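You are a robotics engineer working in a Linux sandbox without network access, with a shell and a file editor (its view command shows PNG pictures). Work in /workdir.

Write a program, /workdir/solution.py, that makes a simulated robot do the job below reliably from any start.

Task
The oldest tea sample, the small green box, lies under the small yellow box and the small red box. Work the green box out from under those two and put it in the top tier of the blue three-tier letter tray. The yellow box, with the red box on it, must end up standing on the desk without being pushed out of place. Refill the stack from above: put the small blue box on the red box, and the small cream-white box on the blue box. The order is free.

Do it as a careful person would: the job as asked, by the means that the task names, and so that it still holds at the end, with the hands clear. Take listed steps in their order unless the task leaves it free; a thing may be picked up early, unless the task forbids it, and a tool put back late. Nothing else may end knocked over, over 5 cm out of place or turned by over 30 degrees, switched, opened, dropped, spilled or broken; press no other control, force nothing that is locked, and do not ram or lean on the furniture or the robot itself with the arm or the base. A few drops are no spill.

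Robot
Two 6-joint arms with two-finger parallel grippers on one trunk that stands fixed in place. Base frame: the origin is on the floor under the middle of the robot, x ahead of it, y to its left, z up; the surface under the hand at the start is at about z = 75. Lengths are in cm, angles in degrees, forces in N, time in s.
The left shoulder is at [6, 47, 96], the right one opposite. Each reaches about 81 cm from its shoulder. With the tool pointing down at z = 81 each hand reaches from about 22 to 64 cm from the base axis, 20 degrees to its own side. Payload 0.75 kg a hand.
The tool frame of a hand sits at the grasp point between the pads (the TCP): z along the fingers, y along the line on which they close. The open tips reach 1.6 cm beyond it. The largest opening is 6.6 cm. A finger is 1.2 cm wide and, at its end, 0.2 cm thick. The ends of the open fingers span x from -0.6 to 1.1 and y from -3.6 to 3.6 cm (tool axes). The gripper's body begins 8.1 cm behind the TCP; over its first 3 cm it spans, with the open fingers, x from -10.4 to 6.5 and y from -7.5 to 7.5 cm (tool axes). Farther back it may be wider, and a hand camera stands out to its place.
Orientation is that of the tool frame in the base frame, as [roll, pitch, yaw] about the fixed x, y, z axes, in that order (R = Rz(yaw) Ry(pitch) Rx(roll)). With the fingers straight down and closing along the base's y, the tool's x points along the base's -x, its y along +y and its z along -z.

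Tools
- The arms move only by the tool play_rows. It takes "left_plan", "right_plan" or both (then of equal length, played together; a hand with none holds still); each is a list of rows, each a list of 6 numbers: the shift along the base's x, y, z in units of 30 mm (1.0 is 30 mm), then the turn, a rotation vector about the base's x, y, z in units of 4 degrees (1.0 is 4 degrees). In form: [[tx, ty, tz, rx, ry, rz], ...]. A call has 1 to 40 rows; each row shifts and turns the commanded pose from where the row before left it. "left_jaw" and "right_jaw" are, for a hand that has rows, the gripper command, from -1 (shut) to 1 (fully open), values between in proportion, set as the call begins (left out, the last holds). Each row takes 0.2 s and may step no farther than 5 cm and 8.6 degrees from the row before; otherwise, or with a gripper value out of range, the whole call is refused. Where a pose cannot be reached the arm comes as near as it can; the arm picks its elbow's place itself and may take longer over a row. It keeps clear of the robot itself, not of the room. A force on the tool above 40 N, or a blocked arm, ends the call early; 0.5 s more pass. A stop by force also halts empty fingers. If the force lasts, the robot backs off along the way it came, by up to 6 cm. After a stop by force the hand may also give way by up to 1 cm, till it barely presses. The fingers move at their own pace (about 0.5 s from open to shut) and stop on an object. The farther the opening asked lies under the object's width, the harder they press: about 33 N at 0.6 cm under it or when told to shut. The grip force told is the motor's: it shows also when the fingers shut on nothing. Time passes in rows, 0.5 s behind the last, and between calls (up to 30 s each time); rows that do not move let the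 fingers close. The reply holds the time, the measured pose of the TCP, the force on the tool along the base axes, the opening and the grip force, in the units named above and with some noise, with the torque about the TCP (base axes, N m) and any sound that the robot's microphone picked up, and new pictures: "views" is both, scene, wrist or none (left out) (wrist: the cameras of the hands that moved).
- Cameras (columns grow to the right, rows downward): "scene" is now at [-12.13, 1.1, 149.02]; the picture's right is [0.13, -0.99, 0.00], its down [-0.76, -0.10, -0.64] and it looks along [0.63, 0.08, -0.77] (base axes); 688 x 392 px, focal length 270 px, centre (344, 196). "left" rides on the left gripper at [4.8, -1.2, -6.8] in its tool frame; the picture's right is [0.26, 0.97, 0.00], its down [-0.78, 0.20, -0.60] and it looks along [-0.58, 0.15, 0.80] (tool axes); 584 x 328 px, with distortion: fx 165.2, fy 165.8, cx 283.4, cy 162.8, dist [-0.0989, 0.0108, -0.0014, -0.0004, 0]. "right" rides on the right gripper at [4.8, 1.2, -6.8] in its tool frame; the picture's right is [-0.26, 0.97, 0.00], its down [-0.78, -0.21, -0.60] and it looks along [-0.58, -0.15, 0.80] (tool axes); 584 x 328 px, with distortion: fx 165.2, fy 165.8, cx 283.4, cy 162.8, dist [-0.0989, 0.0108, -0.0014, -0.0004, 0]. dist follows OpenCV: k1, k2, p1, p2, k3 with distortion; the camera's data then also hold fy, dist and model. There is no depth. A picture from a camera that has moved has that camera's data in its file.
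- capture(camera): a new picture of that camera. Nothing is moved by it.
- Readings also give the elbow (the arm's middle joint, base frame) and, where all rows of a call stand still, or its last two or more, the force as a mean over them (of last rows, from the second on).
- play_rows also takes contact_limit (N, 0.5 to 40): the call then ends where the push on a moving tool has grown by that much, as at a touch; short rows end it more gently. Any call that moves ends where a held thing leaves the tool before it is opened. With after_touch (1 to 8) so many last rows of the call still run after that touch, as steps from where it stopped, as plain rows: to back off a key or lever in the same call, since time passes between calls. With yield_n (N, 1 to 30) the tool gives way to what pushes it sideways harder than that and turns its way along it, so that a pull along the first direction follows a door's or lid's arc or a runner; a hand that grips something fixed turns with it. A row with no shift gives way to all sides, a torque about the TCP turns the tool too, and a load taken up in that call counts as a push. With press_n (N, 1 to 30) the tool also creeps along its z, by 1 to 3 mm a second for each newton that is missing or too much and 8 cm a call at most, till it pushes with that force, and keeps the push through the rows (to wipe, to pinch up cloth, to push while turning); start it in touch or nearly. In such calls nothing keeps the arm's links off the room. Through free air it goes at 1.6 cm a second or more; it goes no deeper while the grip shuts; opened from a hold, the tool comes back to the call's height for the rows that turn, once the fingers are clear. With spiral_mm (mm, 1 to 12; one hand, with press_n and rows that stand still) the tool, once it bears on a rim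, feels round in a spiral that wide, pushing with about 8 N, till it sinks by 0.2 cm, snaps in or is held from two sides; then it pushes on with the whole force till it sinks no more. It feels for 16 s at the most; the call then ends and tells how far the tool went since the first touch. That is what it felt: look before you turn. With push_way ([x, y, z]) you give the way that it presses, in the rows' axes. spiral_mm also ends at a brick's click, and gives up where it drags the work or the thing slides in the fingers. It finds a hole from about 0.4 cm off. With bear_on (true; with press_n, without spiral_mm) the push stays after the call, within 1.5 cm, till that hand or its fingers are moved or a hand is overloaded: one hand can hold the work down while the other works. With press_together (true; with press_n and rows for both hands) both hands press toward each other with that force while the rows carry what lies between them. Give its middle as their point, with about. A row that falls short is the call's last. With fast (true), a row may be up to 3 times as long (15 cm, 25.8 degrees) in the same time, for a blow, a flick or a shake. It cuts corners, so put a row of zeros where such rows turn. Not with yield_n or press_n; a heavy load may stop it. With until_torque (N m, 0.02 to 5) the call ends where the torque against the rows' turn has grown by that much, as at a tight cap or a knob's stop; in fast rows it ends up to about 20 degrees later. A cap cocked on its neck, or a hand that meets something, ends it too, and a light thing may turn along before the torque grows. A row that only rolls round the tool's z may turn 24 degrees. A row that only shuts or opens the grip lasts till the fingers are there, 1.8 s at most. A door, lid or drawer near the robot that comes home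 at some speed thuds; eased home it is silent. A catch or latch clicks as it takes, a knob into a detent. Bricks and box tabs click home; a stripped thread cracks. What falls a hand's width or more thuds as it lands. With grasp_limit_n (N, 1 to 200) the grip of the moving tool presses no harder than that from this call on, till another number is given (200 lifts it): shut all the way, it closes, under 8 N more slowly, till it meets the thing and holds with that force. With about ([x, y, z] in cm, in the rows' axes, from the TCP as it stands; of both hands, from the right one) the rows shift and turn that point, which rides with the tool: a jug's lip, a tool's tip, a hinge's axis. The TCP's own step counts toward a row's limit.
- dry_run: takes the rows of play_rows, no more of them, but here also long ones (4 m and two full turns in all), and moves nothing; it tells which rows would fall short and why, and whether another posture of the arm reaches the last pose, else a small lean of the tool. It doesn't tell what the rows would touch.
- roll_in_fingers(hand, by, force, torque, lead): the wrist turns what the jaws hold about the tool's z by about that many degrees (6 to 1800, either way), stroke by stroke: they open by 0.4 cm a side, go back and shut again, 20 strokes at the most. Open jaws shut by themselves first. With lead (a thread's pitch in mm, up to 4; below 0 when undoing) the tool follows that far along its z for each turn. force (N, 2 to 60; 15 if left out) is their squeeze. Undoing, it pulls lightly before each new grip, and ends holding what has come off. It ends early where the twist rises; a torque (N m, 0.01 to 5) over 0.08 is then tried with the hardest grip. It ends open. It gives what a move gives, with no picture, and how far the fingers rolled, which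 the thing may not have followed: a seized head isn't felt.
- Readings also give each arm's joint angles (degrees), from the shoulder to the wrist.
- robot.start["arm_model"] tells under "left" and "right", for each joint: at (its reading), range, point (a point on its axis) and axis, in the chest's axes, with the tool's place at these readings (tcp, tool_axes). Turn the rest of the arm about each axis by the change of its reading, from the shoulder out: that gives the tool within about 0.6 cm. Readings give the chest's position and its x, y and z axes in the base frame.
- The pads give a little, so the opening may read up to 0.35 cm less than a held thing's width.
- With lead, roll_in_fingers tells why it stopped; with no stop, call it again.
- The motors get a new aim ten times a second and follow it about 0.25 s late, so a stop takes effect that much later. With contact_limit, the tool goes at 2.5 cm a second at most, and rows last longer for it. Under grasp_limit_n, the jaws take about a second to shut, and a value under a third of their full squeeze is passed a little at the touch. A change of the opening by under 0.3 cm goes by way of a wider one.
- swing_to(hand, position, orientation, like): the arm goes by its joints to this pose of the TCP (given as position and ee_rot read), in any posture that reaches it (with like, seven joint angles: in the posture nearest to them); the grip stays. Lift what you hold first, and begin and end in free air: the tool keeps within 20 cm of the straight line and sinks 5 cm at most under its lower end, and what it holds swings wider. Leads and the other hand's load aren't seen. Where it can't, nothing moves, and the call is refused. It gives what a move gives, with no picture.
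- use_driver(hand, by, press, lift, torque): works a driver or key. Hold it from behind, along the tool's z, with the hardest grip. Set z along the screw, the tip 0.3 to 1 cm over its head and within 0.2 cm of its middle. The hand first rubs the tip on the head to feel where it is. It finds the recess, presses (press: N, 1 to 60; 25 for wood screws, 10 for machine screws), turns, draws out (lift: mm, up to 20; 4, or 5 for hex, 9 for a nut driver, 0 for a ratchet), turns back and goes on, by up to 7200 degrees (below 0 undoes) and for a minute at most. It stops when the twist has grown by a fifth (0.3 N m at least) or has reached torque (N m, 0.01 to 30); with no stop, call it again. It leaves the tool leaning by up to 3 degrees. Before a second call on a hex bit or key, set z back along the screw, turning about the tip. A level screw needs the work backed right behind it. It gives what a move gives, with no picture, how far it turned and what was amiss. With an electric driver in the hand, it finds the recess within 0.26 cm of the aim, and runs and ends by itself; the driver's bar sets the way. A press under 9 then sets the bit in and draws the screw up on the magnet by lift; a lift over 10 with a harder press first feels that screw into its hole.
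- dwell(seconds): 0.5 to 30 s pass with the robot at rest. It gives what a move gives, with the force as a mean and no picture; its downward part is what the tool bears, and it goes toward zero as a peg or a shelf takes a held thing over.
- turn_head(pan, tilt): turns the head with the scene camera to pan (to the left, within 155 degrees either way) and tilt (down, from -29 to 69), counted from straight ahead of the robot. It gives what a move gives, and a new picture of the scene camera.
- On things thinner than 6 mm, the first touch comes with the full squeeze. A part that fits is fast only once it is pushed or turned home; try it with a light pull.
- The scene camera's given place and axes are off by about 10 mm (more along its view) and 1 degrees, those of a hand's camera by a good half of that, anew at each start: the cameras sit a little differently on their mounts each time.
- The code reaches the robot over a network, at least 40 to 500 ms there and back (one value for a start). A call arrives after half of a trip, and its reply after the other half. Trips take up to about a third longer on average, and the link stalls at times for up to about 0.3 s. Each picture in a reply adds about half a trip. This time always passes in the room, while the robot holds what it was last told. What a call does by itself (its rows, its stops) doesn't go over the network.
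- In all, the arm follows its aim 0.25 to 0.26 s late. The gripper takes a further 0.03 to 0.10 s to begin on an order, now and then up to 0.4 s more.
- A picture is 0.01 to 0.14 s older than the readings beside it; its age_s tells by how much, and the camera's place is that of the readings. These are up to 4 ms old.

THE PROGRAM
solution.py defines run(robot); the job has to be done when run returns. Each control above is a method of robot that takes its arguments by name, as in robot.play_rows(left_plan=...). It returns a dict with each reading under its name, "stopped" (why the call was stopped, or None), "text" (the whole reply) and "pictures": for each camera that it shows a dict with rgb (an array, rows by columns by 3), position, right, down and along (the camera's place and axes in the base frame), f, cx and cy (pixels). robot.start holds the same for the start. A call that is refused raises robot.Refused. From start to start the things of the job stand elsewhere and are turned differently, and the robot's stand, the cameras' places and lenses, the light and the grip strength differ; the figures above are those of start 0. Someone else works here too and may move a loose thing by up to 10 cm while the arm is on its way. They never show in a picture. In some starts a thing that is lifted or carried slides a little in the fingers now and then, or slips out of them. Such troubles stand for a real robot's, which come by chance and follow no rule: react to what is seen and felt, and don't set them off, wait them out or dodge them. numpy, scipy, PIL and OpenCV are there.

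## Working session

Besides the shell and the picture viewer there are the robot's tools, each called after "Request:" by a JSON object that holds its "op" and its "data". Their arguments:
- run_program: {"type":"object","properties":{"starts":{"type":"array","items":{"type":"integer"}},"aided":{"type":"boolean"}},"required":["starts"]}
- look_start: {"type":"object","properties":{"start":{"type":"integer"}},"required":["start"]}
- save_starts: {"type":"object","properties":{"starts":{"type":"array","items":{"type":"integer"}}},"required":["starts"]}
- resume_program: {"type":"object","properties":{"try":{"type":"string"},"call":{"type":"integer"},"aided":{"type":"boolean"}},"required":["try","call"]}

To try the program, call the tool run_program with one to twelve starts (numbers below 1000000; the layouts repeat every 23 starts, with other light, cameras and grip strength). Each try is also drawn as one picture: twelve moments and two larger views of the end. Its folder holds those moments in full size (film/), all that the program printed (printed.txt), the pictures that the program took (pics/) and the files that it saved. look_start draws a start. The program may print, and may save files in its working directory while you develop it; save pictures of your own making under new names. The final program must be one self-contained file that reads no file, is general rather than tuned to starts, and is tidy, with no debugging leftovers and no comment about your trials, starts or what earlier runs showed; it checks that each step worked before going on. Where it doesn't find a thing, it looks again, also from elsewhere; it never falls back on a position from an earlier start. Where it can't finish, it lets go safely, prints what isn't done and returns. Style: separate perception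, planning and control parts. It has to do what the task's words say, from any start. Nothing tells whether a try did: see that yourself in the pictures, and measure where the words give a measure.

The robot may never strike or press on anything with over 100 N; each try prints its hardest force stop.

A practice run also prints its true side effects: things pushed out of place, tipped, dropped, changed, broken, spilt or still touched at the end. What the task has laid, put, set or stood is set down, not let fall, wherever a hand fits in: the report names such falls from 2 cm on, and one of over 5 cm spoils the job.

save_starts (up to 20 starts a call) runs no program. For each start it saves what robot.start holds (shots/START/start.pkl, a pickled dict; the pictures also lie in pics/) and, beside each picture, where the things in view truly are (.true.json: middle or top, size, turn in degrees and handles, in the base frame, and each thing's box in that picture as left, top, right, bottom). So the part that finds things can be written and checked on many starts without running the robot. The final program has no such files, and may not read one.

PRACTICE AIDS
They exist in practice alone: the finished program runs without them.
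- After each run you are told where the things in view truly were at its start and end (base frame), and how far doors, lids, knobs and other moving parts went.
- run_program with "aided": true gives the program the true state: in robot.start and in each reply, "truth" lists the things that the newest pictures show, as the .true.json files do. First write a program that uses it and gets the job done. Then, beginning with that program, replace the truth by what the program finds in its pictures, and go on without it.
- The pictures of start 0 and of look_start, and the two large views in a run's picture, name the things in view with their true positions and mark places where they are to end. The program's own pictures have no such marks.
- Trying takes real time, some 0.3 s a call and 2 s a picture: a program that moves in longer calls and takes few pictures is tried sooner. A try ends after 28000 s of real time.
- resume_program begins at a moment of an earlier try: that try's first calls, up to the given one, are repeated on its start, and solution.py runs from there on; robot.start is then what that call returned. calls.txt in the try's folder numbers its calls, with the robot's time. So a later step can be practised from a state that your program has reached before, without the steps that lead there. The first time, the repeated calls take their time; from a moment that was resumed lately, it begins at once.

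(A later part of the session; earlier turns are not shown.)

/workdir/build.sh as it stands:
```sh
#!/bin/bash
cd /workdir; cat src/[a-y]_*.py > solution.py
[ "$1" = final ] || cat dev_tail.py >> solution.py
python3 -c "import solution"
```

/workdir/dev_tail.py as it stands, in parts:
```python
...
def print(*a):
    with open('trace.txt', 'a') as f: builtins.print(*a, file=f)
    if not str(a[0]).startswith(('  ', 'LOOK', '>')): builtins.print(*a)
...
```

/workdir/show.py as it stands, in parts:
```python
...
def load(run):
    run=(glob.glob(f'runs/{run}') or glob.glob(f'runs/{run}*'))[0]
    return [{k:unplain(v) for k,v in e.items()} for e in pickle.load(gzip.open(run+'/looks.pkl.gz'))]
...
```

```bash
cd /workdir && cat src/e_task.py && cat dev_tail.py
```

```text
# ======================================================================================
# The job
# ======================================================================================

PARKED = {"left": tool((32, 31, 107), 0, 0), "right": tool((30, -33, 107), 0, 0)}
LOOKOUTS = [("right", tool((34, -9, 101), 0, -5)), ("right", tool((36, -16, 99), 50, 15)),
            ("left", tool((34, 8, 103), -40, 15))]
HOLD = Grasp(0, -10, -1.8, 1.7, 0)      # of the yellow box, from above, astride the red one
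PULL = Grasp(0, 50, 2.6, 1.75, 8)       # of the green box, from the front
EASE = np.array([2.3, 0, 1.3])          # how far the upper boxes are eased off the green one
# The green box's way out from under them, in its own frame: shift and yaw.
WAY_OUT = [level(*station) for station in (((0, 0, 0.35), 0), ((0, 2.5, 0.35), 0), ((0, 5, 0.35), 9),
                                           ((0, 7.8, 0.35), 14), ((-1, 7.8, 4.3), 14), ((-6, 7.8, 10.3), 14))]
ROUNDS = 14


class Job:
    def __init__(self, robot):
        self.robot = robot
        self.arms = left, right = [Arm(robot, side) for side in HANDS]
        left.partner, right.partner = right, left
        self.world = World()
        for tier, colour in enumerate(("green", "yellow", "red")):
            self.world.add(tea_box(colour, frame((0, 0, DESK + (2 * tier + 1) * BOX[2]))), "green" if tier else None)
        for colour in ("blue", "white"):
            self.world.add(tea_box(colour, frame((0, 0, DESK + BOX[2]))))
        self.world.add(letter_tray(frame((0, 0, DESK))))
        self.world.lost = set(self.world.things)

    # ---- looking

    def look(self, arm, *sought):
        """Updates the hand, its box and the world from the hand's camera; returns what was seen."""
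        view = arm.view()
        view.mask_fingers(arm.mount, arm.opening)
        if arm.held:
            arm.held = refit_held(view, arm.mount, arm.held) or arm.held
            view.mask(arm.mount, arm.held.corners())
        seen, motion, doubt = self.world.observe(view, arm.camera(), arm.partner.parts(), sought)
        arm.correct(motion, doubt)
        return seen

    def overlook(self, *sought):
        """Updates the world from the head's camera; returns what was seen."""
        view = View(self.robot.turn_head(pan=0, tilt=52)["pictures"]["scene"])
        camera = Guess(view.stated, spread(1.0, 1.0), view.stated[:3, 3])
        return self.world.observe(view, camera, [part for arm in self.arms for part in arm.parts()], sought)[0]

    def calibrate(self, arm):
        view = View(self.robot.start["pictures"][arm.side])
        for _ in range(3):
            mount = calibrate(view, arm.mount, arm.opening)
            if mount is not None:
                arm.mount = mount
                return
            self.travel(arm, stepped(arm.pose, [-2, 0, 0, 0, 0, 20]))
            view = arm.view()
        raise Trouble(f"the {arm.side} camera does not show its fingertips clearly")

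    def survey(self, *colours):
        """Finds the things with the head's camera and confirms them with a hand's."""
        for arm in self.arms:
            self.park(arm)
        self.overlook(*colours)
        missing = set(colours)
        for side, lookout in LOOKOUTS:
            arm = self.arms[HANDS.index(side)]
            self.park(arm.partner)
            self.travel(arm, lookout)
            missing -= set(self.look(arm, *missing))
            if not missing & (self.world.lost | {"blue", "white"}):
                return
        if missing & self.world.lost:
            raise Trouble("not found: " + ", ".join(sorted(missing & self.world.lost)))

    # ---- moving

    def travel(self, arm, goal):
        obstacles = [DESKTOP] + self.world.others() + arm.partner.parts()
        stopped = arm.play(arm.route(arm.pose, goal, arm.points(), obstacles, 3.0))
        if stopped or arm.miss(goal)[0] > 4:
            raise Trouble(f"the {arm.side} arm did not get through: {stopped}")

    def park(self, arm):
        if arm.miss(PARKED[arm.side])[0] > 3:
            self.travel(arm, PARKED[arm.side])

    def sight(self, arm, colour):
        """Looks at a box that must be where it is believed to be."""
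        if colour not in self.look(arm):
            self.world.lost.update(self.world.group_of(colour))
            raise Trouble(f"the {colour} box is not where it was")

    def line_up(self, arm, colour, grasp, entry):
        """Comes in towards a grasp, looking as it goes, and ends in line with the box."""
        for distance in (entry + 5.5, entry + 2.3, entry, entry, entry):
            arm.move(grasp.pose(self.world[colour], distance), within=0.12 if distance == entry else 0.6)
            self.sight(arm, colour)
            off = inverse(grasp.pose(self.world[colour], distance)) @ arm.pose
            if distance == entry and abs(off[1, 3]) < 0.12 and np.linalg.norm(rotvec(off[:3, :3])) < 2:
                return

    def take(self, arm, colour, grasp, entry):
        """Lines up with the box, slides the fingers down both its sides, and shuts them."""
        self.line_up(arm, colour, grasp, entry)
        box = self.world[colour]
        if not arm.feel_to(grasp.pose(box)):
            arm.move(grasp.pose(box, entry + 4), pace=1.0, tries=1)
            raise Trouble(f"a finger met the {colour} box")
        arm.set_jaw(0)
        if not arm.gripping:
            arm.set_jaw(OPEN)
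            arm.move(grasp.pose(box, entry + 4), pace=1.0, tries=1)
            raise Trouble(f"the grip on the {colour} box failed")
        grip = inverse(arm.pose) @ box.pose @ level((0, 0, 0), grasp.flip)
        pitch = rotvec(grip[:3, :3] @ grasp.grip()[:3, :3].T)[1]
        arm.held = self.world.remove(colour).at(frame(grip[:3, 3] * (1, 0, 1), rot([0, pitch, 0]) @ grasp.grip()[:3, :3]))

    def lower(self, arm, pose):
        """Lowers the held box till it stands at the pose, and lets go of it."""
        target = pose @ inverse(arm.held.pose)
        above = arm.pose
        if not arm.feel_to(shifted(target, 1.0 * UP), within=0.2):
            arm.move(above, pace=1.0, tries=1)
            raise Trouble("blocked")
        arm.move(shifted(target, -0.4 * UP), pace=0.4, tries=1)
        arm.relax()
        arm.held = None
        arm.set_jaw(OPEN)

    # ---- the steps

    def extract(self):
        holder, puller = self.arms
        world = self.world
        for colour in world.group_of("green"):
            world.things[colour] = world[colour].at(level(world[colour].place, wrap(heading(world[colour].pose), 180)))
        hand = inverse(PULL.grip())
        lane = np.vstack([apply(world["green"].pose @ station @ hand, HAND_POINTS) for station in WAY_OUT])
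        for colour, base in (("blue", "red"), ("white", "blue")):
            if world[colour].distance(lane).min() < 1.2:
                return self.shove(colour, None, lane)
        self.travel(puller, PULL.pose(world["green"], 12) @ frame((0, 0, -6)))
        entry = HOLD.entry(3 * BOX[2])
        self.travel(holder, HOLD.pose(world["yellow"], entry + 5.5))
        self.take(holder, "yellow", HOLD, entry)
        world.remove("red")
        holder.held.parts.append((2 * BOX[2] * UP, BOX))
        home = holder.held.moved(holder.pose).pose
        holder.move(shifted(holder.pose, EASE * UP), pace=0.5, within=0.2)
        holder.move(home @ frame(EASE) @ inverse(holder.held.pose), pace=0.7, within=0.2)
        holder.relax()
        puller.move(PULL.pose(world["green"], 10), tries=1)
        start = world["green"].pose
        self.take(puller, "green", PULL, PULL.entry())
        start = puller.held.moved(puller.pose).pose
        for station in WAY_OUT:
            puller.move(start @ station @ inverse(puller.held.pose), pace=0.7, within=0.25, tries=2)
        foot = level(home[:3, 3] * (1, 1, 0) + (DESK + BOX[2]) * UP, heading(home))
        holder.move(shifted(foot, 3 * UP) @ inverse(holder.held.pose), pace=0.7, tries=2)
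        self.lower(holder, foot)
        for tier, colour in enumerate(("yellow", "red")):
            world.add(tea_box(colour, shifted(foot, 2 * BOX[2] * tier * UP), (0.5, 3)), "yellow" if tier else None)
        for _ in range(3):
            holder.move(shifted(holder.pose, 3.5 * UP), pace=1.0, tries=1)
        self.look(holder)
        self.park(holder)
        self.put(puller, in_tray())

    def shove(self, colour, goal, lane=()):
        plan = plan_shove(self.arms, self.world, colour, goal, lane)
        if plan is None:
            raise Trouble(f"there is no way to get at the {colour} box")
        arm, hand, shift = plan
        hand = inverse(self.world[colour].pose) @ hand
        self.park(arm.partner)
        arm.set_jaw(SHOVING_GAP)
        self.travel(arm, shifted(self.world[colour].pose @ hand, 7 * UP))
        for height in (7, 2):
            arm.move(shifted(self.world[colour].pose @ hand, height * UP))
            self.sight(arm, colour)
        arm.move(self.world[colour].pose @ hand, pace=0.5, tries=1)
        start = arm.pose
        arm.slide(shift, 3)
        arm.move(shifted(arm.pose, 7 * UP), tries=1)
        box = self.world[colour]
        self.world.things[colour] = tea_box(colour, shifted(box.pose, difference(start, arm.pose)[:3] * (1, 1, 0)), (1.5, 10))
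        arm.set_jaw(OPEN)
        self.sight(arm, colour)

    def transfer(self, colour, goal):
        cost, arm, grasp = plan_grasp(self.arms, self.world, colour, goal)
        if arm is None:
            return self.shove(colour, goal)
        self.park(arm.partner)
        entry = grasp.entry()
        self.travel(arm, grasp.pose(self.world[colour], entry + 5.5))
        self.take(arm, colour, grasp, entry)
        arm.move(shifted(arm.pose, 4 * UP), pace=1.0, tries=1)
        self.put(arm, goal)

    def put(self, arm, goal):
        colour = arm.held.colour
        for back in (15.0, 6.0, 0.0) if goal.base == 'tray' else (7.0, 0.0):
            cost, index = plan_set_down(arm, arm.held.pose, goal, self.world, colour)
            print('  set-down cost', cost, index)
            if cost > TOO_DEAR + 5:
                raise Trouble(f"no way to set the {colour} box down")
            hover = self.world[goal.base].pose @ goal.hovers[index] @ frame((-back, 0, 0)) @ inverse(arm.held.pose)
            if back:
                self.travel(arm, hover)
            else:
                arm.move(hover)
            self.look(arm)
        rest = self.world[goal.base].pose @ goal.poses[index]
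        hover = self.world[goal.base].pose @ goal.hovers[index] @ inverse(arm.held.pose)
        self.lower(arm, rest)
        height = DESK + TOP_FLOOR + BOX[2] if goal.base == "tray" else rest[2, 3]
        self.world.add(tea_box(colour, level((*rest[:2, 3], height), heading(rest)), (0.5, 3)))
        arm.move(hover, pace=1.0, tries=1)
        arm.move(shifted(hover, -6 * rest[:3, 0] + UP), tries=1)
        self.look(arm)
        self.world.add(self.world.remove(colour), goal.base)

    def next_step(self):
        group = self.world.group_of
        if "yellow" in group("green"):
            return self.extract
        if "tray" not in group("green"):
            return lambda: self.transfer("green", in_tray())
        for colour, base in (("blue", "red"), ("white", "blue")):
            if base not in group(colour):
                return lambda: self.transfer(colour, on_box(base))

    def work(self):
        for arm in self.arms:
            self.calibrate(arm)
        self.survey(*self.world.things)
        for _ in range(ROUNDS):
            step = self.next_step()
            if step is None:
                break
            try:
                step()
            except Slipped as slip:
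                slip.arm.held = None
                slip.arm.set_jaw(OPEN)
                self.overlook()
                raise
            except Trouble as trouble:
                if any(arm.held for arm in self.arms):
                    raise
                self.survey(*self.world.lost)
        for arm in self.arms:
            self.park(arm)
        self.overlook()


def run(robot):
    Job(robot).work()


# ---- development logging
import pickle, time, traceback
np.set_printoptions(precision=2, suppress=True, linewidth=220)
LOG = []; CALLS = []
import builtins
def print(*a):
    with open('trace.txt', 'a') as f: builtins.print(*a, file=f)
    if not str(a[0]).startswith(('  ', 'LOOK', '>')): builtins.print(*a)
def _desc(P):
    return '(%.2f %.2f %.2f az%.1f t%.1f)' % (*P[:3, 3], heading(P), np.degrees(np.arcsin(-P[2, 0])))
class _Robot:
    def __init__(s, robot):
        s.robot, s.start, s.Refused, s.n, s.last = robot, robot.start, robot.Refused, 0, robot.start
    def __getattr__(s, name):
        def call(**kw):
            s.n += 1; s.last = getattr(s.robot, name)(**kw)
            CALLS.append((name, kw, {k: v for k, v in s.last.items() if k not in ('pictures',)}))
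            return s.last
        return call
_play = Arm.play
def _play2(self, poses):
    try:
        return _play(self, poses)
    finally:
        r = self.robot.last; d = difference(poses[-1], self.pose)
        print('  #%d t%.0f %s n%d to %s miss %s %s F%s w%.2f %s %s' % (self.robot.n, r['time_s'], self.side[0], len(poses), _desc(poses[-1]), d[:3], d[3:].round(1), self.force.round(0), self.opening, "", (r['stopped'] or '')[:75]))
Arm.play = _play2
_jaw = Arm.set_jaw
def _jaw2(self, opening):
    p = self.pose; _jaw(self, opening)
    print('  #%d jaw %s %.1f -> w%.2f moved %s F%s' % (self.robot.n, self.side[0], opening, self.opening, difference(p, self.pose), self.force.round(0)))
Arm.set_jaw = _jaw2
_init = View.__init__
def _init2(self, picture):
    _init(self, picture); self.picture = picture
View.__init__ = _init2
_observe = World.observe
def _observe2(self, view, camera, blockers=(), sought=()):
    import copy
    before = copy.deepcopy(self); t0 = time.process_time()
    out = _observe(self, view, camera, blockers, sought)
    LOG.append(dict(picture=view.picture, camera=camera, blockers=blockers, sought=sought, before=before, after=copy.deepcopy(self), motion=out[1], seen=list(out[0]), depth=view.free_depth.astype('f2'), n=_JOB[0].robot.n,
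                    held=[a.held.moved(out[1] @ a.pose) for a in _JOB[0].arms if a.held and np.allclose(a.pose[:3, 3], camera.pivot)]))
    print('LOOK %d #%d' % (len(LOG) - 1, _JOB[0].robot.n), difference(frame(camera.pivot), out[1] @ frame(camera.pivot)), ' '.join('%s[s%.2f n%d %.1f %.1f %.0f]' % (g[0], out[0][g[0]].support, out[0][g[0]].seen, *self[g[0]].place[:2], heading(self[g[0]].pose)) for g in self.groups if g[0] in out[0]), 'cpu %.1f' % (time.process_time() - t0))
    return out
World.observe = _observe2
_refit = refit_held
def refit_held(view, mount, box):
    out = _refit(view, mount, box)
    print('   held', box.colour, None if out is None else difference(box.pose, out.pose))
    return out
def _trace(cls, name):
    f = getattr(cls, name)
    def g(self, *a, **k):
        print('>', name, *[x.side if isinstance(x, Arm) else x if isinstance(x, (str, Grasp)) else '' for x in a])
        try:
            return f(self, *a, **k)
        except Trouble as t:
            if not hasattr(t, 'told'): print('TROUBLE', name, t); t.told = 1
            raise
    setattr(cls, name, g)
for _n in [n for n, f in vars(Job).items() if callable(f) and n not in ('__init__', 'hands', 'look', 'overlook', 'travel', 'park', 'sight', 'next_step') and not isinstance(f, staticmethod)]:
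    _trace(Job, _n)
_JOB = []
_jinit = Job.__init__
def _jinit2(self, robot):
    _JOB[:] = [self]; _jinit(self, robot)
Job.__init__ = _jinit2
_run = run
def _plain(x):
    if isinstance(x, World): return ('World', {k: _plain(v) for k, v in x.things.items()}, x.groups, x.lost)
    if isinstance(x, Thing): return ('Thing', type(x).__name__, x.colour, x.pose, x.parts, x.doubt)
    if isinstance(x, Guess): return ('Guess', x.pose, x.sigma, x.pivot)
    if isinstance(x, list): return [_plain(v) for v in x]
    return x
def run(robot):
    LOG.clear(); CALLS[:] = [('start', {}, {k: v for k, v in robot.start.items() if k != 'pictures'})]
    try:
        _run(_Robot(robot))
    except Exception:
        print('  ', traceback.format_exc()); print('CRASH', traceback.format_exc().strip().splitlines()[-1])
    finally:
        import gzip
        pickle.dump(CALLS, open('calls.pkl', 'wb'))
        pickle.dump([{k: _plain(v) for k, v in e.items()} for e in LOG], gzip.open('looks.pkl.gz', 'wb', 1))
```

```bash
cd /workdir && ./build.sh && ls runs | tail -5
```

```text
011_start20
011_start4
012_start2
012_start20
012_start4
```

Request:
{"op": "run_program", "data": {"starts": [24,28,29,30,31,32,33,34]}}

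```text
start 24: the program ran to its end; ended at 251 s after 126 calls; force stops 0; side effects: sample c1 broken; picture: runs/013_start24/film.png
truly, at the start (base frame, cm): tea sample box middle [32.0, 5.8, 77.2], turned -90.0 degrees; out-tray stack upper tier top [65.0, 2.5, 97.0], turned -90.0 degrees; tea sample box middle [40.9, -6.6, 77.2], turned 52.0 degrees; tea sample box middle [32.0, 5.8, 86.2], turned -90.0 degrees; tea sample box middle [24.1, -8.7, 77.2], turned -69.0 degrees; tea sample box middle [32.0, 5.8, 81.7], turned -90.0 degrees; tied bundle of flat boxes middle [42.5, 36.0, 82.5], turned -86.0 degrees; flat gift box middle [43.4, 34.5, 77.8], turned -94.0 degrees; flat gift box middle [42.4, 35.3, 76.2], turned -90.0 degrees; flat gift box middle [43.4, 36.1, 77.0], turned -87.0 degrees
truly, at the end (base frame, cm): tea sample box middle [60.6, -3.5, 99.2], turned -49.0 degrees; out-tray stack upper tier top [65.0, 2.5, 97.0], turned -90.0 degrees; tea sample box middle [32.3, 5.1, 86.2], turned -92.0 degrees; tea sample box middle [32.6, 5.2, 81.7], turned -90.0 degrees; tea sample box middle [24.2, -9.1, 77.2], turned -70.0 degrees; tea sample box middle [32.4, 5.2, 77.2], turned -90.0 degrees; out-tray stack middle [65.0, 2.5, 88.3], turned -90.0 degrees; red ledger middle [65.0, 3.0, 87.4], turned -90.0 degrees
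TROUBLE take the grip on the white box failed
TROUBLE survey the left arm did not get through: None
CRASH <run_path>.Trouble: the left arm did not get through: None

start 28: the program ran to its end; ended at 353 s after 150 calls; force stops 0; side effects: none; picture: runs/013_start28/film.png
truly, at the start (base frame, cm): tea sample box middle [32.0, 0.8, 77.2], turned -90.0 degrees; out-tray stack upper tier top [65.0, -2.5, 97.0], turned -90.0 degrees; tea sample box middle [47.5, -4.5, 77.2], turned 8.0 degrees; tea sample box middle [32.0, 0.8, 86.2], turned -90.0 degrees; tea sample box middle [22.6, -16.2, 77.2], turned 72.0 degrees; tea sample box middle [32.0, 0.8, 81.7], turned -90.0 degrees; tied bundle of flat boxes middle [42.5, 31.0, 82.5], turned -86.0 degrees; flat gift box middle [43.4, 29.6, 77.8], turned -94.0 degrees; flat gift box middle [42.4, 30.3, 76.2], turned -90.0 degrees; flat gift box middle [43.4, 31.1, 77.0], turned -87.0 degrees; red ledger middle [65.0, -2.0, 87.4], turned -90.0 degrees; flat gift box middle [42.5, 30.6, 75.4], turned -90.0 degrees; out-tray stack middle [65.0, -2.5, 88.3], turned -90.0 degrees
truly, at the end (base frame, cm): tea sample box middle [62.0, -8.6, 99.2], turned -71.0 degrees; out-tray stack upper tier top [65.0, -2.5, 97.0], turned -90.0 degrees; tea sample box middle [32.1, 0.8, 86.2], turned 91.0 degrees; tea sample box middle [32.2, 0.7, 81.7], turned -90.0 degrees; tea sample box middle [31.9, 1.0, 90.7], turned -89.0 degrees; tied bundle of flat boxes middle [42.5, 31.0, 82.5], turned -86.0 degrees; flat gift box middle [43.4, 29.6, 77.8], turned -94.0 degrees; flat gift box middle [43.4, 31.1, 77.0], turned -87.0 degrees; flat gift box middle [42.4, 30.3, 76.2], turned -90.0 degrees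; flat gift box middle [42.5, 30.6, 75.4], turned -90.0 degrees; tea sample box middle [32.2, 0.8, 77.2], turned -90.0 degrees

start 29: the program ran to its end; ended at 331 s after 137 calls; force stops 1, the hardest at 40 N; side effects: none; picture: runs/013_start29/film.png
truly, at the start (base frame, cm): tea sample box middle [32.0, 5.8, 77.2], turned -90.0 degrees; out-tray stack upper tier top [65.0, 2.5, 97.0], turned -90.0 degrees; tea sample box middle [36.7, -9.2, 77.2], turned -76.0 degrees; tea sample box middle [32.0, 5.8, 86.2], turned -90.0 degrees; tea sample box middle [25.9, -14.0, 77.2], turned 126.0 degrees; tea sample box middle [32.0, 5.8, 81.7], turned -90.0 degrees; tied bundle of flat boxes middle [42.5, 36.0, 82.5], turned -86.0 degrees; flat gift box middle [43.4, 34.5, 77.8], turned -94.0 degrees; red ledger middle [65.0, 3.0, 87.4], turned -90.0 degrees; flat gift box middle [42.4, 35.3, 76.2], turned -90.0 degrees; flat gift box middle [43.4, 36.1, 77.0], turned -87.0 degrees; out-tray stack middle [65.0, 2.5, 88.3], turned -90.0 degrees
truly, at the end (base frame, cm): tea sample box middle [60.7, -4.7, 99.2], turned -50.0 degrees; out-tray stack upper tier top [65.0, 2.5, 97.0], turned -90.0 degrees; tea sample box middle [32.4, 6.0, 86.2], turned -90.0 degrees; tea sample box middle [32.5, 5.6, 81.7], turned -90.0 degrees; tea sample box middle [32.8, 5.5, 90.7], turned -90.0 degrees; tea sample box middle [32.4, 5.5, 77.2], turned -91.0 degrees; tied bundle of flat boxes middle [42.5, 36.0, 82.5], turned -86.0 degrees; red ledger middle [65.0, 3.0, 87.4], turned -90.0 degrees; out-tray stack middle [65.0, 2.5, 88.3], turned -90.0 degrees; flat gift box middle [43.4, 34.5, 77.8], turned -94.0 degrees; flat gift box middle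 [43.4, 36.1, 77.0], turned -87.0 degrees; flat gift box middle [42.4, 35.3, 76.2], turned -90.0 degrees; flat gift box middle [42.5, 35.6, 75.4], turned -90.0 degrees
TROUBLE work the right arm did not get through: None
CRASH <run_path>.Trouble: the right arm did not get through: None

start 30: the program ran to its end; ended at 286 s after 134 calls; force stops 0; side effects: none; picture: runs/013_start30/film.png
truly, at the start (base frame, cm): tea sample box middle [32.0, 5.8, 77.2], turned -90.0 degrees; out-tray stack upper tier top [65.0, 2.5, 97.0], turned -90.0 degrees; tea sample box middle [44.0, 0.0, 77.2], turned 0.0 degrees; tea sample box middle [32.0, 5.8, 86.2], turned -90.0 degrees; tea sample box middle [23.3, -7.6, 77.2], turned 137.0 degrees; tea sample box middle [32.0, 5.8, 81.7], turned -90.0 degrees; tied bundle of flat boxes middle [42.5, 36.0, 82.5], turned -86.0 degrees; flat gift box middle [43.4, 34.5, 77.8], turned -94.0 degrees; red ledger middle [65.0, 3.0, 87.4], turned -90.0 degrees
truly, at the end (base frame, cm): tea sample box middle [62.1, -3.3, 99.2], turned -69.0 degrees; out-tray stack upper tier top [65.0, 2.5, 97.0], turned -90.0 degrees; tea sample box middle [31.9, 5.4, 86.2], turned -93.0 degrees; tea sample box middle [32.2, 5.7, 81.7], turned -90.0 degrees; tea sample box middle [32.0, 5.3, 90.7], turned -94.0 degrees; tied bundle of flat boxes middle [42.5, 36.0, 82.5], turned -86.0 degrees; flat gift box middle [43.4, 34.5, 77.8], turned -94.0 degrees; flat gift box middle [43.4, 36.1, 77.0], turned -87.0 degrees; flat gift box middle [42.4, 35.3, 76.2], turned -90.0 degrees; flat gift box middle [42.5, 35.6, 75.4], turned -90.0 degrees; tea sample box middle [32.2, 5.8, 77.2], turned -90.0 degrees

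start 31: the program ran to its end; ended at 274 s after 134 calls; force stops 0; side effects: none; picture: runs/013_start31/film.png
truly, at the start (base frame, cm): tea sample box middle [32.0, 5.8, 77.2], turned -90.0 degrees; out-tray stack upper tier top [65.0, 2.5, 97.0], turned -90.0 degrees; tea sample box middle [35.7, -14.1, 77.2], turned -44.0 degrees; tea sample box middle [32.0, 5.8, 86.2], turned -90.0 degrees; tea sample box middle [23.9, -8.8, 77.2], turned -39.0 degrees; tea sample box middle [32.0, 5.8, 81.7], turned -90.0 degrees; tied bundle of flat boxes middle [42.5, 36.0, 82.5], turned -86.0 degrees; flat gift box middle [43.4, 34.6, 77.8], turned -94.0 degrees; out-tray stack middle [65.0, 2.5, 88.3], turned -90.0 degrees; red ledger middle [65.0, 3.0, 87.4], turned -90.0 degrees; flat gift box middle [42.4, 35.3, 76.2], turned -90.0 degrees; flat gift box middle [43.4, 36.1, 77.0], turned -87.0 degrees
truly, at the end (base frame, cm): tea sample box middle [61.4, -4.4, 99.2], turned -70.0 degrees; out-tray stack upper tier top [65.0, 2.5, 97.0], turned -90.0 degrees; tea sample box middle [32.4, 5.4, 86.2], turned -91.0 degrees; tea sample box middle [32.3, 5.6, 81.7], turned -91.0 degrees; tea sample box middle [32.0, 5.1, 90.7], turned 88.0 degrees; tied bundle of flat boxes middle [42.5, 36.0, 82.5], turned -86.0 degrees; flat gift box middle [43.4, 34.6, 77.8], turned -94.0 degrees; flat gift box middle [43.4, 36.1, 77.0], turned -87.0 degrees; flat gift box middle [42.4, 35.3, 76.2], turned -90.0 degrees; flat gift box middle [42.5, 35.6, 75.4], turned -90.0 degrees; tea sample box middle [32.3, 5.5, 77.2], turned -90.0 degrees

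start 32: the program ran to its end; ended at 357 s after 147 calls; force stops 0; side effects: none; picture: runs/013_start32/film.png
truly, at the start (base frame, cm): tea sample box middle [32.0, 0.8, 77.2], turned -90.0 degrees; out-tray stack upper tier top [65.0, -2.5, 97.0], turned -90.0 degrees; tea sample box middle [42.3, -17.9, 77.2], turned -52.0 degrees; tea sample box middle [32.0, 0.8, 86.2], turned -90.0 degrees; tea sample box middle [22.6, -12.5, 77.2], turned 157.0 degrees; tea sample box middle [32.0, 0.8, 81.7], turned -90.0 degrees; tied bundle of flat boxes middle [42.5, 31.0, 82.5], turned -86.0 degrees; flat gift box middle [43.4, 29.5, 77.8], turned -94.0 degrees; red ledger middle [65.0, -2.0, 87.4], turned -90.0 degrees; out-tray stack middle [65.0, -2.5, 88.3], turned -90.0 degrees; flat gift box middle [42.4, 30.3, 76.2], turned -90.0 degrees; flat gift box middle [43.4, 31.1, 77.0], turned -87.0 degrees; flat gift box middle [42.5, 30.6, 75.4], turned -90.0 degrees
truly, at the end (base frame, cm): tea sample box middle [62.2, -8.0, 99.2], turned -70.0 degrees; out-tray stack upper tier top [65.0, -2.5, 97.0], turned -90.0 degrees; tea sample box middle [31.7, 0.9, 86.2], turned -93.0 degrees; tea sample box middle [32.2, 0.5, 81.7], turned -92.0 degrees; tea sample box middle [31.2, 0.5, 90.7], turned -93.0 degrees; tied bundle of flat boxes middle [42.5, 31.0, 82.5], turned -86.0 degrees; flat gift box middle [43.4, 29.5, 77.8], turned -94.0 degrees; flat gift box middle [43.4, 31.1, 77.0], turned -87.0 degrees; flat gift box middle [42.4, 30.3, 76.2], turned -90.0 degrees; flat gift box middle [42.5, 30.6, 75.4], turned -90.0 degrees; tea sample box middle [32.1, 0.6, 77.2], turned -91.0 degrees
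TROUBLE shove the white box is not where it was

start 33: the program ran to its end; ended at 300 s after 151 calls; force stops 0; side effects: none; picture: runs/013_start33/film.png
truly, at the start (base frame, cm): tea sample box middle [32.0, 5.8, 77.2], turned -90.0 degrees; out-tray stack upper tier top [65.0, 2.5, 97.0], turned -90.0 degrees; tea sample box middle [40.6, -8.9, 77.2], turned -169.0 degrees; tea sample box middle [32.0, 5.8, 86.2], turned -90.0 degrees; tea sample box middle [23.5, -5.8, 77.2], turned 156.0 degrees; tea sample box middle [32.0, 5.8, 81.7], turned -90.0 degrees; tied bundle of flat boxes middle [42.5, 36.0, 82.5], turned -86.0 degrees; red ledger middle [65.0, 3.0, 87.4], turned -90.0 degrees
truly, at the end (base frame, cm): tea sample box middle [61.7, -3.9, 99.2], turned -50.0 degrees; out-tray stack upper tier top [65.0, 2.5, 97.0], turned -90.0 degrees; tea sample box middle [32.1, 5.9, 86.2], turned 89.0 degrees; tea sample box middle [32.1, 5.7, 81.7], turned -90.0 degrees; tea sample box middle [32.2, 5.2, 90.7], turned -90.0 degrees; tied bundle of flat boxes middle [42.5, 36.0, 82.5], turned -86.0 degrees; flat gift box middle [43.4, 34.5, 77.8], turned -94.0 degrees; flat gift box middle [43.4, 36.1, 77.0], turned -87.0 degrees; flat gift box middle [42.4, 35.3, 76.2], turned -90.0 degrees; flat gift box middle [42.5, 35.6, 75.4], turned -90.0 degrees; tea sample box middle [32.1, 5.8, 77.2], turned -90.0 degrees

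start 34: the program ran to its end; ended at 267 s after 138 calls; force stops 0; side effects: none; picture: runs/013_start34/film.png
truly, at the start (base frame, cm): tea sample box middle [32.0, 5.8, 77.2], turned -90.0 degrees; out-tray stack upper tier top [65.0, 2.5, 97.0], turned -90.0 degrees; tea sample box middle [50.0, -18.1, 77.3], turned 72.0 degrees; tea sample box middle [32.0, 5.8, 86.2], turned -90.0 degrees; tea sample box middle [38.0, -3.6, 77.2], turned -22.0 degrees; tea sample box middle [32.0, 5.8, 81.7], turned -90.0 degrees; tied bundle of flat boxes middle [42.5, 36.0, 82.5], turned -86.0 degrees; red ledger middle [65.0, 3.0, 87.4], turned -90.0 degrees; out-tray stack middle [65.0, 2.5, 88.3], turned -90.0 degrees; flat gift box middle [43.4, 34.6, 77.8], turned -94.0 degrees
truly, at the end (base frame, cm): tea sample box middle [61.4, -3.9, 99.2], turned -71.0 degrees; out-tray stack upper tier top [65.0, 2.5, 97.0], turned -90.0 degrees; tea sample box middle [31.7, 5.7, 86.2], turned 88.0 degrees; tea sample box middle [31.9, 5.8, 81.7], turned -91.0 degrees; tea sample box middle [31.8, 6.0, 90.7], turned -92.0 degrees; tied bundle of flat boxes middle [42.5, 36.0, 82.5], turned -86.0 degrees; flat gift box middle [43.4, 34.6, 77.8], turned -94.0 degrees; flat gift box middle [43.4, 36.1, 77.0], turned -87.0 degrees; flat gift box middle [42.4, 35.3, 76.2], turned -90.0 degrees; flat gift box middle [42.5, 35.6, 75.4], turned -90.0 degrees; tea sample box middle [32.0, 5.7, 77.2], turned -91.0 degrees
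```

```bash
cd /workdir && tail -42 runs/013_start24/trace.txt | cut -c1-230; cat runs/013_start24/printed.txt | tail; ls runs/013_start24 runs/013_start24/film
```

```text
    ~~~~^^
  File "solution.py", line 1354, in <lambda>
    return lambda: self.transfer(colour, on_box(base))
                   ~~~~~~~~~~~~~^^^^^^^^^^^^^^^^^^^^^^
  File "solution.py", line 1440, in g
    return f(self, *a, **k)
  File "solution.py", line 1319, in transfer
    self.take(arm, colour, grasp, entry)
    ~~~~~~~~~^^^^^^^^^^^^^^^^^^^^^^^^^^^
  File "solution.py", line 1440, in g
    return f(self, *a, **k)
  File "solution.py", line 1235, in take
    raise Trouble(f"the grip on the {colour} box failed")
<run_path>.Trouble: the grip on the white box failed

During handling of the above exception, another exception occurred:

Traceback (most recent call last):
  File "solution.py", line 1462, in run
    _run(_Robot(robot))
    ~~~~^^^^^^^^^^^^^^^
  File "solution.py", line 1381, in run
    Job(robot).work()
    ~~~~~~~~~~~~~~~^^
  File "solution.py", line 1440, in g
    return f(self, *a, **k)
  File "solution.py", line 1374, in work
    self.survey(*self.world.lost)
    ~~~~~~~~~~~^^^^^^^^^^^^^^^^^^
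  File "solution.py", line 1440, in g
    return f(self, *a, **k)
  File "solution.py", line 1184, in survey
    self.park(arm)
    ~~~~~~~~~^^^^^
  File "solution.py", line 1207, in park
    self.travel(arm, PARKED[arm.side])
    ~~~~~~~~~~~^^^^^^^^^^^^^^^^^^^^^^^
  File "solution.py", line 1203, in travel
    raise Trouble(f"the {arm.side} arm did not get through: {stopped}")
<run_path>.Trouble: the left arm did not get through: None

CRASH <run_path>.Trouble: the left arm did not get through: None
TROUBLE take the grip on the white box failed
TROUBLE survey the left arm did not get through: None
CRASH <run_path>.Trouble: the left arm did not get through: None
runs/013_start24:
calls.pkl
calls.txt
film
film.png
looks.pkl.gz
pics
printed.txt
solution.py
trace.txt

runs/013_start24/film:
00_0s.png
01_18s.png
02_35s.png
03_54s.png
04_72s.png
05_90s.png
06_103s.png
07_125s.png
08_149s.png
09_179s.png
10_213s.png
11_251s.png
```

View /workdir/runs/013_start24/film.png

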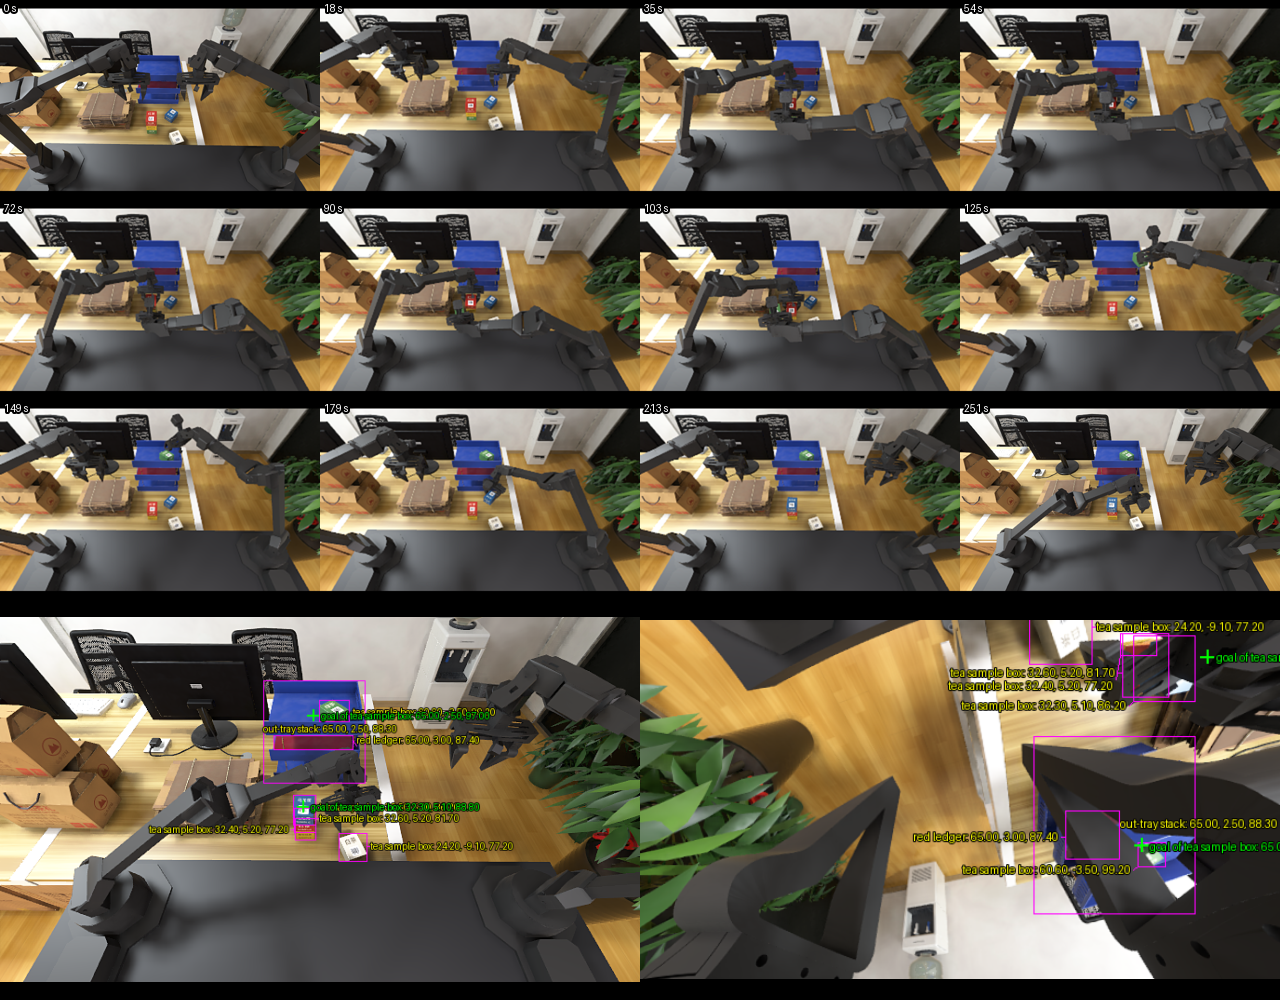

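```bash
cd /workdir && grep -n "transfer white" -A 45 runs/013_start24/trace.txt | grep -v "File\|~~~\|Traceback" | cut -c1-230 | head -48; python3 - <<'E'
import pickle
C=pickle.load(open('/workdir/runs/013_start24/calls.pkl','rb'))
for i in range(len(C)-8,len(C)):
    n,kw,r=C[i]
    print(i,n,{k:(v if not k.endswith('plan') else len(v)) for k,v in kw.items()})
    print('    ',r['text'][:1100].replace('\n',' | '))
E
```

```text
128:> transfer white 
129-  #105 t213 r n16 to (30.00 -33.00 107.00 az-0.0 t0.0) miss [0.08 0.04 0.74] [ 0.4 -0.2 -0.5] F[ 0.  1. -8.] w6.60  
130-  #106 t221 l n32 to (26.16 -8.16 87.53 az-157.9 t20.0) miss [ 0.11  0.5  -1.02] [ 2.   1.2 -0.4] F[ 2. -2.  5.] w6.60  
131-> take left white Grasp(flip=180, tilt=20, back=0.5, up=0.7, lean=10.0) 
132-> line_up left white Grasp(flip=180, tilt=20, back=0.5, up=0.7, lean=10.0) 
133-  #107 t222 l n1 to (26.16 -8.16 87.53 az-157.9 t20.0) miss [ 0.02 -0.12  0.01] [ 0.   0.2 -0.2] F[ 16. -28.  -3.] w6.60  
134-LOOK 19 #108 [ 0.19 -0.43  0.6  -8.65  4.72  2.19] white[s1.00 n36 24.0 -8.8 21] cpu 0.3
135-  #109 t225 l n3 to (25.56 -8.18 84.38 az-158.9 t20.0) miss [-0.14  0.03  0.07] [-0.4  0.2 -0.1] F[-13.  28.   0.] w6.60  
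136-LOOK 20 #110 [-0.13  0.06 -0.24 -0.42  0.43 -0.12] white[s0.96 n46 24.1 -8.8 21] cpu 0.2
137-  #111 t228 l n2 to (25.25 -8.35 82.11 az-158.8 t20.0) miss [-0.02  0.12  0.07] [0.1 0.1 0. ] F[-11.  26.   3.] w6.60  
138-  #112 t229 l n1 to (25.25 -8.35 82.11 az-158.8 t20.0) miss [ 0.15 -0.32  0.35] [-0.6 -0.6 -0. ] F[-12.  28.   2.] w6.60  
139-  #113 t231 l n1 to (25.25 -8.35 82.11 az-158.8 t20.0) miss [-0.01 -0.16  0.36] [-0.2 -0.1 -0.1] F[ 12. -27.  -3.] w6.60  
140-LOOK 21 #114 [ 0.26  0.01 -0.03 -0.02 -0.12 -0.04] white[s0.96 n45 24.4 -8.8 21] cpu 0.2
141-  #115 t233 l n1 to (25.52 -8.36 82.11 az-158.9 t20.0) miss [-0.15  0.24 -0.47] [0.5 0.  0.1] F[-1.  2.  3.] w6.60  
142-  #116 t235 l n1 to (25.52 -8.36 82.11 az-158.9 t20.0) miss [ 0.07 -0.16  0.13] [-0.1  0.1 -0.2] F[-13.  28.   2.] w6.60  
143-  #117 t236 l n1 to (25.52 -8.36 82.11 az-158.9 t20.0) miss [-0.06  0.08  0.02] [-0.2  0.1  0. ] F[ 15. -32.  -5.] w6.60  
144-LOOK 22 #118 [ 0.01 -0.01  0.02 -0.05  0.1   0.01] white[s0.94 n44 24.3 -8.8 21] cpu 0.2
145-  #119 t239 l n3 to (25.24 -8.40 80.77 az-158.9 t20.2) miss [ 0.23  0.19 -0.  ] [0.2 0.1 0.2] F[0. 0. 5.] w6.60  
146-  #120 t241 l n3 to (25.03 -8.50 79.36 az-158.9 t20.1) miss [-0.11  0.05  0.12] [ 0.4  0.1 -0.1] F[-5. 11.  5.] w6.60  
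147-  #121 t242 l n3 to (24.81 -8.61 77.95 az-158.9 t20.0) miss [-0.04  0.17 -0.58] [ 0.2 -0.1  0.3] F[0. 0. 3.] w6.60  
148-  #122 t244 l n2 to (24.81 -8.61 77.95 az-158.9 t20.0) miss [ 0.06 -0.27  0.27] [-0.5 -0.2 -0. ] F[-11.  26.   2.] w6.60  
149-  #123 jaw l 0.0 -> w5.28 moved [ 0.01 -0.12  0.21 -0.04  0.09 -0.3 ] F[-11.  24.   3.]
150-  #124 jaw l 6.6 -> w6.60 moved [-0.05  0.16 -0.39  0.31  0.01  0.12] F[-2.  5.  2.]
151-  #125 t250 l n9 to (26.15 -8.10 86.05 az-158.9 t20.0) miss [-0.08 -0.54  0.15] [-0.8 -0.2 -0.4] F[ 4. -9. -7.] w6.60  
152-TROUBLE take the grip on the white box failed
153-> survey
154-  #126 t251 l n32 to (32.00 31.00 107.00 az-0.0 t0.0) miss [ -5.83 -39.47 -19.03] [ -27.6   -5.9 -157. ] F[-6. 10.  2.] w6.60  
155-TROUBLE survey the left arm did not get through: None
158-    step()
161-    return lambda: self.transfer(colour, on_box(base))
164-    return f(self, *a, **k)
166-    self.take(arm, colour, grasp, entry)
169-    return f(self, *a, **k)
171-    raise Trouble(f"the grip on the {colour} box failed")
172-<run_path>.Trouble: the grip on the white box failed
173-
119 play_rows {'left_plan': 6}
     time_s: 239.0 | left_position: [25.44, -7.88, 79.89] | left_ee_rot: [-176.9, 15.6, 21.8] | left_wrist_force: [2.3, -0.1, 5.2] | left_mean force: [0.03, 0.42, 4.9] | left_ft_torque: [0.32, 0.12, -0.05] | left_width: 6.6 | left_gripper_force: 0.1 | left_joint angles: [65.3, 64.6, 0.0, 33.7, 15.4, 85.8, -95.1] | left_elbow: [18.42, 20.11, 103.5] | right_position: [30.03, -31.88, 107.8] | right_ee_rot: [178.5, 4.8, 179.7] | right_wrist_force: [3.9, 2.4, -0.5] | right_mean force: [3.58, 1.91, 0.16] | right_ft_torque: [-0.01, -0.03, -0.01] | right_width: 6.6 | right_gripper_force: 0.0 | right_joint angles: [33.2, -17.4, 0.0, 104.9, -1.4, 87.6, 33.3]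 | right_elbow: [3.31, -48.79, 126.39] | left joints allow a turn about the tool's z of: [80.0, -270.0] | chest position: [0.01, -0.0, 95.99] | chest axes: [[1.0, 0.0, 0.0], [0.0, 1.0, 0.0], [0.0, 0.0, 1.0]] | head pan, tilt: [0.1, 51.9]
120 play_rows {'left_plan': 5}
     time_s: 240.6 | left_position: [24.89, -8.12, 78.6] | left_ee_rot: [-176.7, 15.5, 21.5] | left_wrist_force: [-2.7, 7.1, 4.6] | left_mean force: [-4.62, 11.27, 4.56] | left_ft_torque: [0.31, 0.27, -0.06] | left_width: 6.6 | left_gripper_force: 0.1 | left_joint angles: [65.9, 65.9, 0.0, 33.7, 15.4, 84.7, -95.1] | left_elbow: [18.19, 19.8, 102.8] | right_position: [30.02, -31.88, 107.81] | right_ee_rot: [178.5, 4.8, 179.7] | right_wrist_force: [3.3, 1.6, 1.1] | right_mean force: [3.29, 2.02, -0.13] | right_ft_torque: [-0.03, -0.06, -0.01] | right_width: 6.6 | right_gripper_force: 0.0 | right_joint angles: [33.2, -17.4, 0.0, 104.9, -1.4, 87.6, 33.3] | right_elbow: [3.31, -48.79, 126.39] | left joints allow a turn about the tool's z of: [80.0, -270.0] | chest position: [0.01, -0.0, 95.99] | chest axes: [[1.0, 0.0, 0.0], [0.0, 1.0, 0.0], [0.0, 0.0, 1.0]] | head pan, tilt: [0.1, 51.9]
121 play_rows {'left_plan': 5}
     time_s: 242.2 | left_position: [24.74, -8.11, 76.49] | left_ee_rot: [-176.9, 15.3, 21.8] | left_wrist_force: [4.6, -7.6, 1.9] | left_mean force: [0.47, 0.01, 3.43] | left_ft_torque: [0.3, 0.09, -0.06] | left_width: 6.6 | left_gripper_force: 0.1 | left_joint angles: [66.1, 67.1, 0.0, 35.4, 15.3, 81.6, -95.4] | left_elbow: [18.11, 19.6, 102.21] | right_position: [30.02, -31.88, 107.81] | right_ee_rot: [178.5, 4.8, 179.7] | right_wrist_force: [2.7, 1.2, 0.0] | right_mean force: [3.39, 1.82, -0.08] | right_ft_torque: [-0.03, -0.01, -0.01] | right_width: 6.6 | right_gripper_force: 0.0 | right_joint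 angles: [33.2, -17.4, 0.0, 104.9, -1.4, 87.6, 33.3] | right_elbow: [3.31, -48.79, 126.39] | left joints allow a turn about the tool's z of: [80.0, -270.0] | chest position: [0.01, -0.0, 95.99] | chest axes: [[1.0, 0.0, 0.0], [0.0, 1.0, 0.0], [0.0, 0.0, 1.0]] | head pan, tilt: [0.1, 51.9]
122 play_rows {'left_plan': 5}
     time_s: 243.8 | left_position: [24.84, -8.55, 77.34] | left_ee_rot: [-177.6, 15.4, 21.3] | left_wrist_force: [-11.1, 26.0, 2.5] | left_mean force: [-11.49, 26.35, 2.24] | left_ft_torque: [-0.35, -0.12, 0.1] | left_width: 6.6 | left_gripper_force: 0.1 | left_joint angles: [66.2, 67.4, 0.0, 33.1, 15.3, 82.9, -95.3] | left_elbow: [18.09, 19.6, 102.0] | right_position: [30.02, -31.88, 107.82] | right_ee_rot: [178.4, 4.8, 179.7] | right_wrist_force: [3.2, 2.2, -0.2] | right_mean force: [3.1, 1.91, -0.03] | right_ft_torque: [-0.05, -0.04, 0.0] | right_width: 6.6 | right_gripper_force: 0.0 | right_joint angles: [33.2, -17.4, 0.0, 104.9, -1.3, 87.6, 33.3] | right_elbow: [3.21, -48.82, 126.38] | left joints allow a turn about the tool's z of: [80.0, -270.0] | chest position: [0.01, -0.0, 95.99] | chest axes: [[1.0, 0.0, 0.0], [0.0, 1.0, 0.0], [0.0, 0.0, 1.0]] | head pan, tilt: [0.1, 51.9]
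123 play_rows {'left_plan': 4, 'left_jaw': -1.0}
     time_s: 245.4 | left_position: [24.85, -8.67, 77.55] | left_ee_rot: [-177.6, 15.5, 21.0] | left_wrist_force: [-12.2, 28.3, 3.8] | left_mean force: [-10.86, 24.03, 3.3] | left_ft_torque: [-0.26, -0.29, 0.08] | left_width: 5.28 | left_gripper_force: 29.1 | left_joint angles: [66.2, 68.0, 0.0, 31.5, 15.4, 84.0, -95.3] | left_elbow: [18.1, 19.52, 101.69] | right_position: [30.01, -31.88, 107.83] | right_ee_rot: [178.4, 4.9, 179.7] | right_wrist_force: [2.3, 0.8, 0.5] | right_mean force: [3.28, 1.66, -0.16] | right_ft_torque: [-0.02, 0.0, 0.0] | right_width: 6.6 | right_gripper_force: 0.1 | right_joint angles: [33.2, -17.4, 0.0, 104.9, -1.3, 87.6, 33.3] | right_elbow: [3.21, -48.82, 126.38] | left joints allow a turn about the tool's z of: [80.0, -270.0] | chest position: [0.01, -0.0, 95.99] | chest axes: [[1.0, 0.0, 0.0], [0.0, 1.0, 0.0], [0.0, 0.0, 1.0]] | head pan, tilt: [0.1, 51.9] | heard: crack
124 play_rows {'left_plan': 4, 'left_jaw': 1.0}
     time_s: 247.0 | left_position: [24.8, -8.51, 77.16] | left_ee_rot: [-177.3, 15.4, 21.2] | left_wrist_force: [-2.9, 4.3, 1.8] | left_mean force: [-1.9, 4.64, 1.94] | left_ft_torque: [-0.03, 0.12, 0.02] | left_width: 6.6 | left_gripper_force: 0.0 | left_joint angles: [66.2, 67.8, 0.0, 32.5, 15.3, 83.4, -95.3] | left_elbow: [18.1, 19.49, 101.8] | right_position: [30.01, -31.88, 107.84] | right_ee_rot: [178.4, 4.9, 179.7] | right_wrist_force: [1.1, 1.9, 0.1] | right_mean force: [2.96, 1.73, 0.04] | right_ft_torque: [-0.05, -0.01, 0.01] | right_width: 6.6 | right_gripper_force: 0.0 | right_joint angles: [33.2, -17.4, 0.0, 104.9, -1.3, 87.6, 33.3] | right_elbow: [3.21, -48.82, 126.38] | left joints allow a turn about the tool's z of: [80.0, -270.0] | chest position: [0.01, -0.0, 95.99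] | chest axes: [[1.0, 0.0, 0.0], [0.0, 1.0, 0.0], [0.0, 0.0, 1.0]] | head pan, tilt: [0.1, 51.9]
125 play_rows {'left_plan': 13}
     time_s: 250.1 | left_position: [26.04, -8.31, 85.32] | left_ee_rot: [-177.9, 15.5, 20.8] | left_wrist_force: [5.3, -11.3, -7.2] | left_mean force: [3.61, -8.53, -6.99] | left_ft_torque: [-0.37, -0.04, 0.08] | left_width: 6.6 | left_gripper_force: 0.1 | left_joint angles: [65.0, 65.5, 0.0, 21.6, 15.4, 96.1, -93.3] | left_elbow: [18.6, 19.99, 103.0] | right_position: [30.0, -31.88, 107.85] | right_ee_rot: [178.4, 4.9, 179.7] | right_wrist_force: [3.2, 2.0, -0.1] | right_mean force: [2.85, 1.61, -0.44] | right_ft_torque: [0.03, -0.03, 0.01] | right_width: 6.6 | right_gripper_force: 0.0 | right_joint angles: [33.2, -17.5, 0.0, 104.9, -1.3, 87.6, 33.3] | right_elbow: [3.21, -48.82, 126.38] | left joints allow a turn about the tool's z of: [80.0, -260.0] | chest position: [0.01, -0.0, 95.99] | chest axes: [[1.0, 0.0, 0.0], [0.0, 1.0, 0.0], [0.0, 0.0, 1.0]] | head pan, tilt: [0.1, 51.9]
126 play_rows {'left_plan': 37}
     time_s: 251.2 | left_position: [26.14, -8.14, 87.09] | left_ee_rot: [-177.6, 15.5, 21.2] | left_wrist_force: [-5.6, 10.2, 1.8] | left_ft_torque: [-0.24, -0.24, 0.06] | left_width: 6.6 | left_gripper_force: 0.1 | left_joint angles: [64.8, 66.9, 0.0, 15.3, 15.5, 100.9, -91.9] | left_elbow: [18.69, 19.89, 102.31] | left hand out of reach, approached as far as the arm can: row 2 (row 2: joint 2 at its end (1 is at the shoulder); short by 1.0 cm and 0.0 degrees) | right_position: [30.01, -31.86, 107.86] | right_ee_rot: [178.4, 4.9, 179.7] | right_wrist_force: [2.3, 1.8, -0.6] | right_ft_torque: [-0.05, -0.01, -0.02] | right_width: 6.6 | right_gripper_force: 0.0 | right_joint angles: [33.2, -17.5, 0.0, 104.9, -1.3, 87.6, 33.3] | right_elbow: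 [3.21, -48.82, 126.38] | left joints allow a turn about the tool's z of: [80.0, -260.0] | chest position: [0.01, -0.0, 95.99] | chest axes: [[1.0, 0.0, 0.0], [0.0, 1.0, 0.0], [0.0, 0.0, 1.0]] | head pan, tilt: [0.1, 51.9]
```

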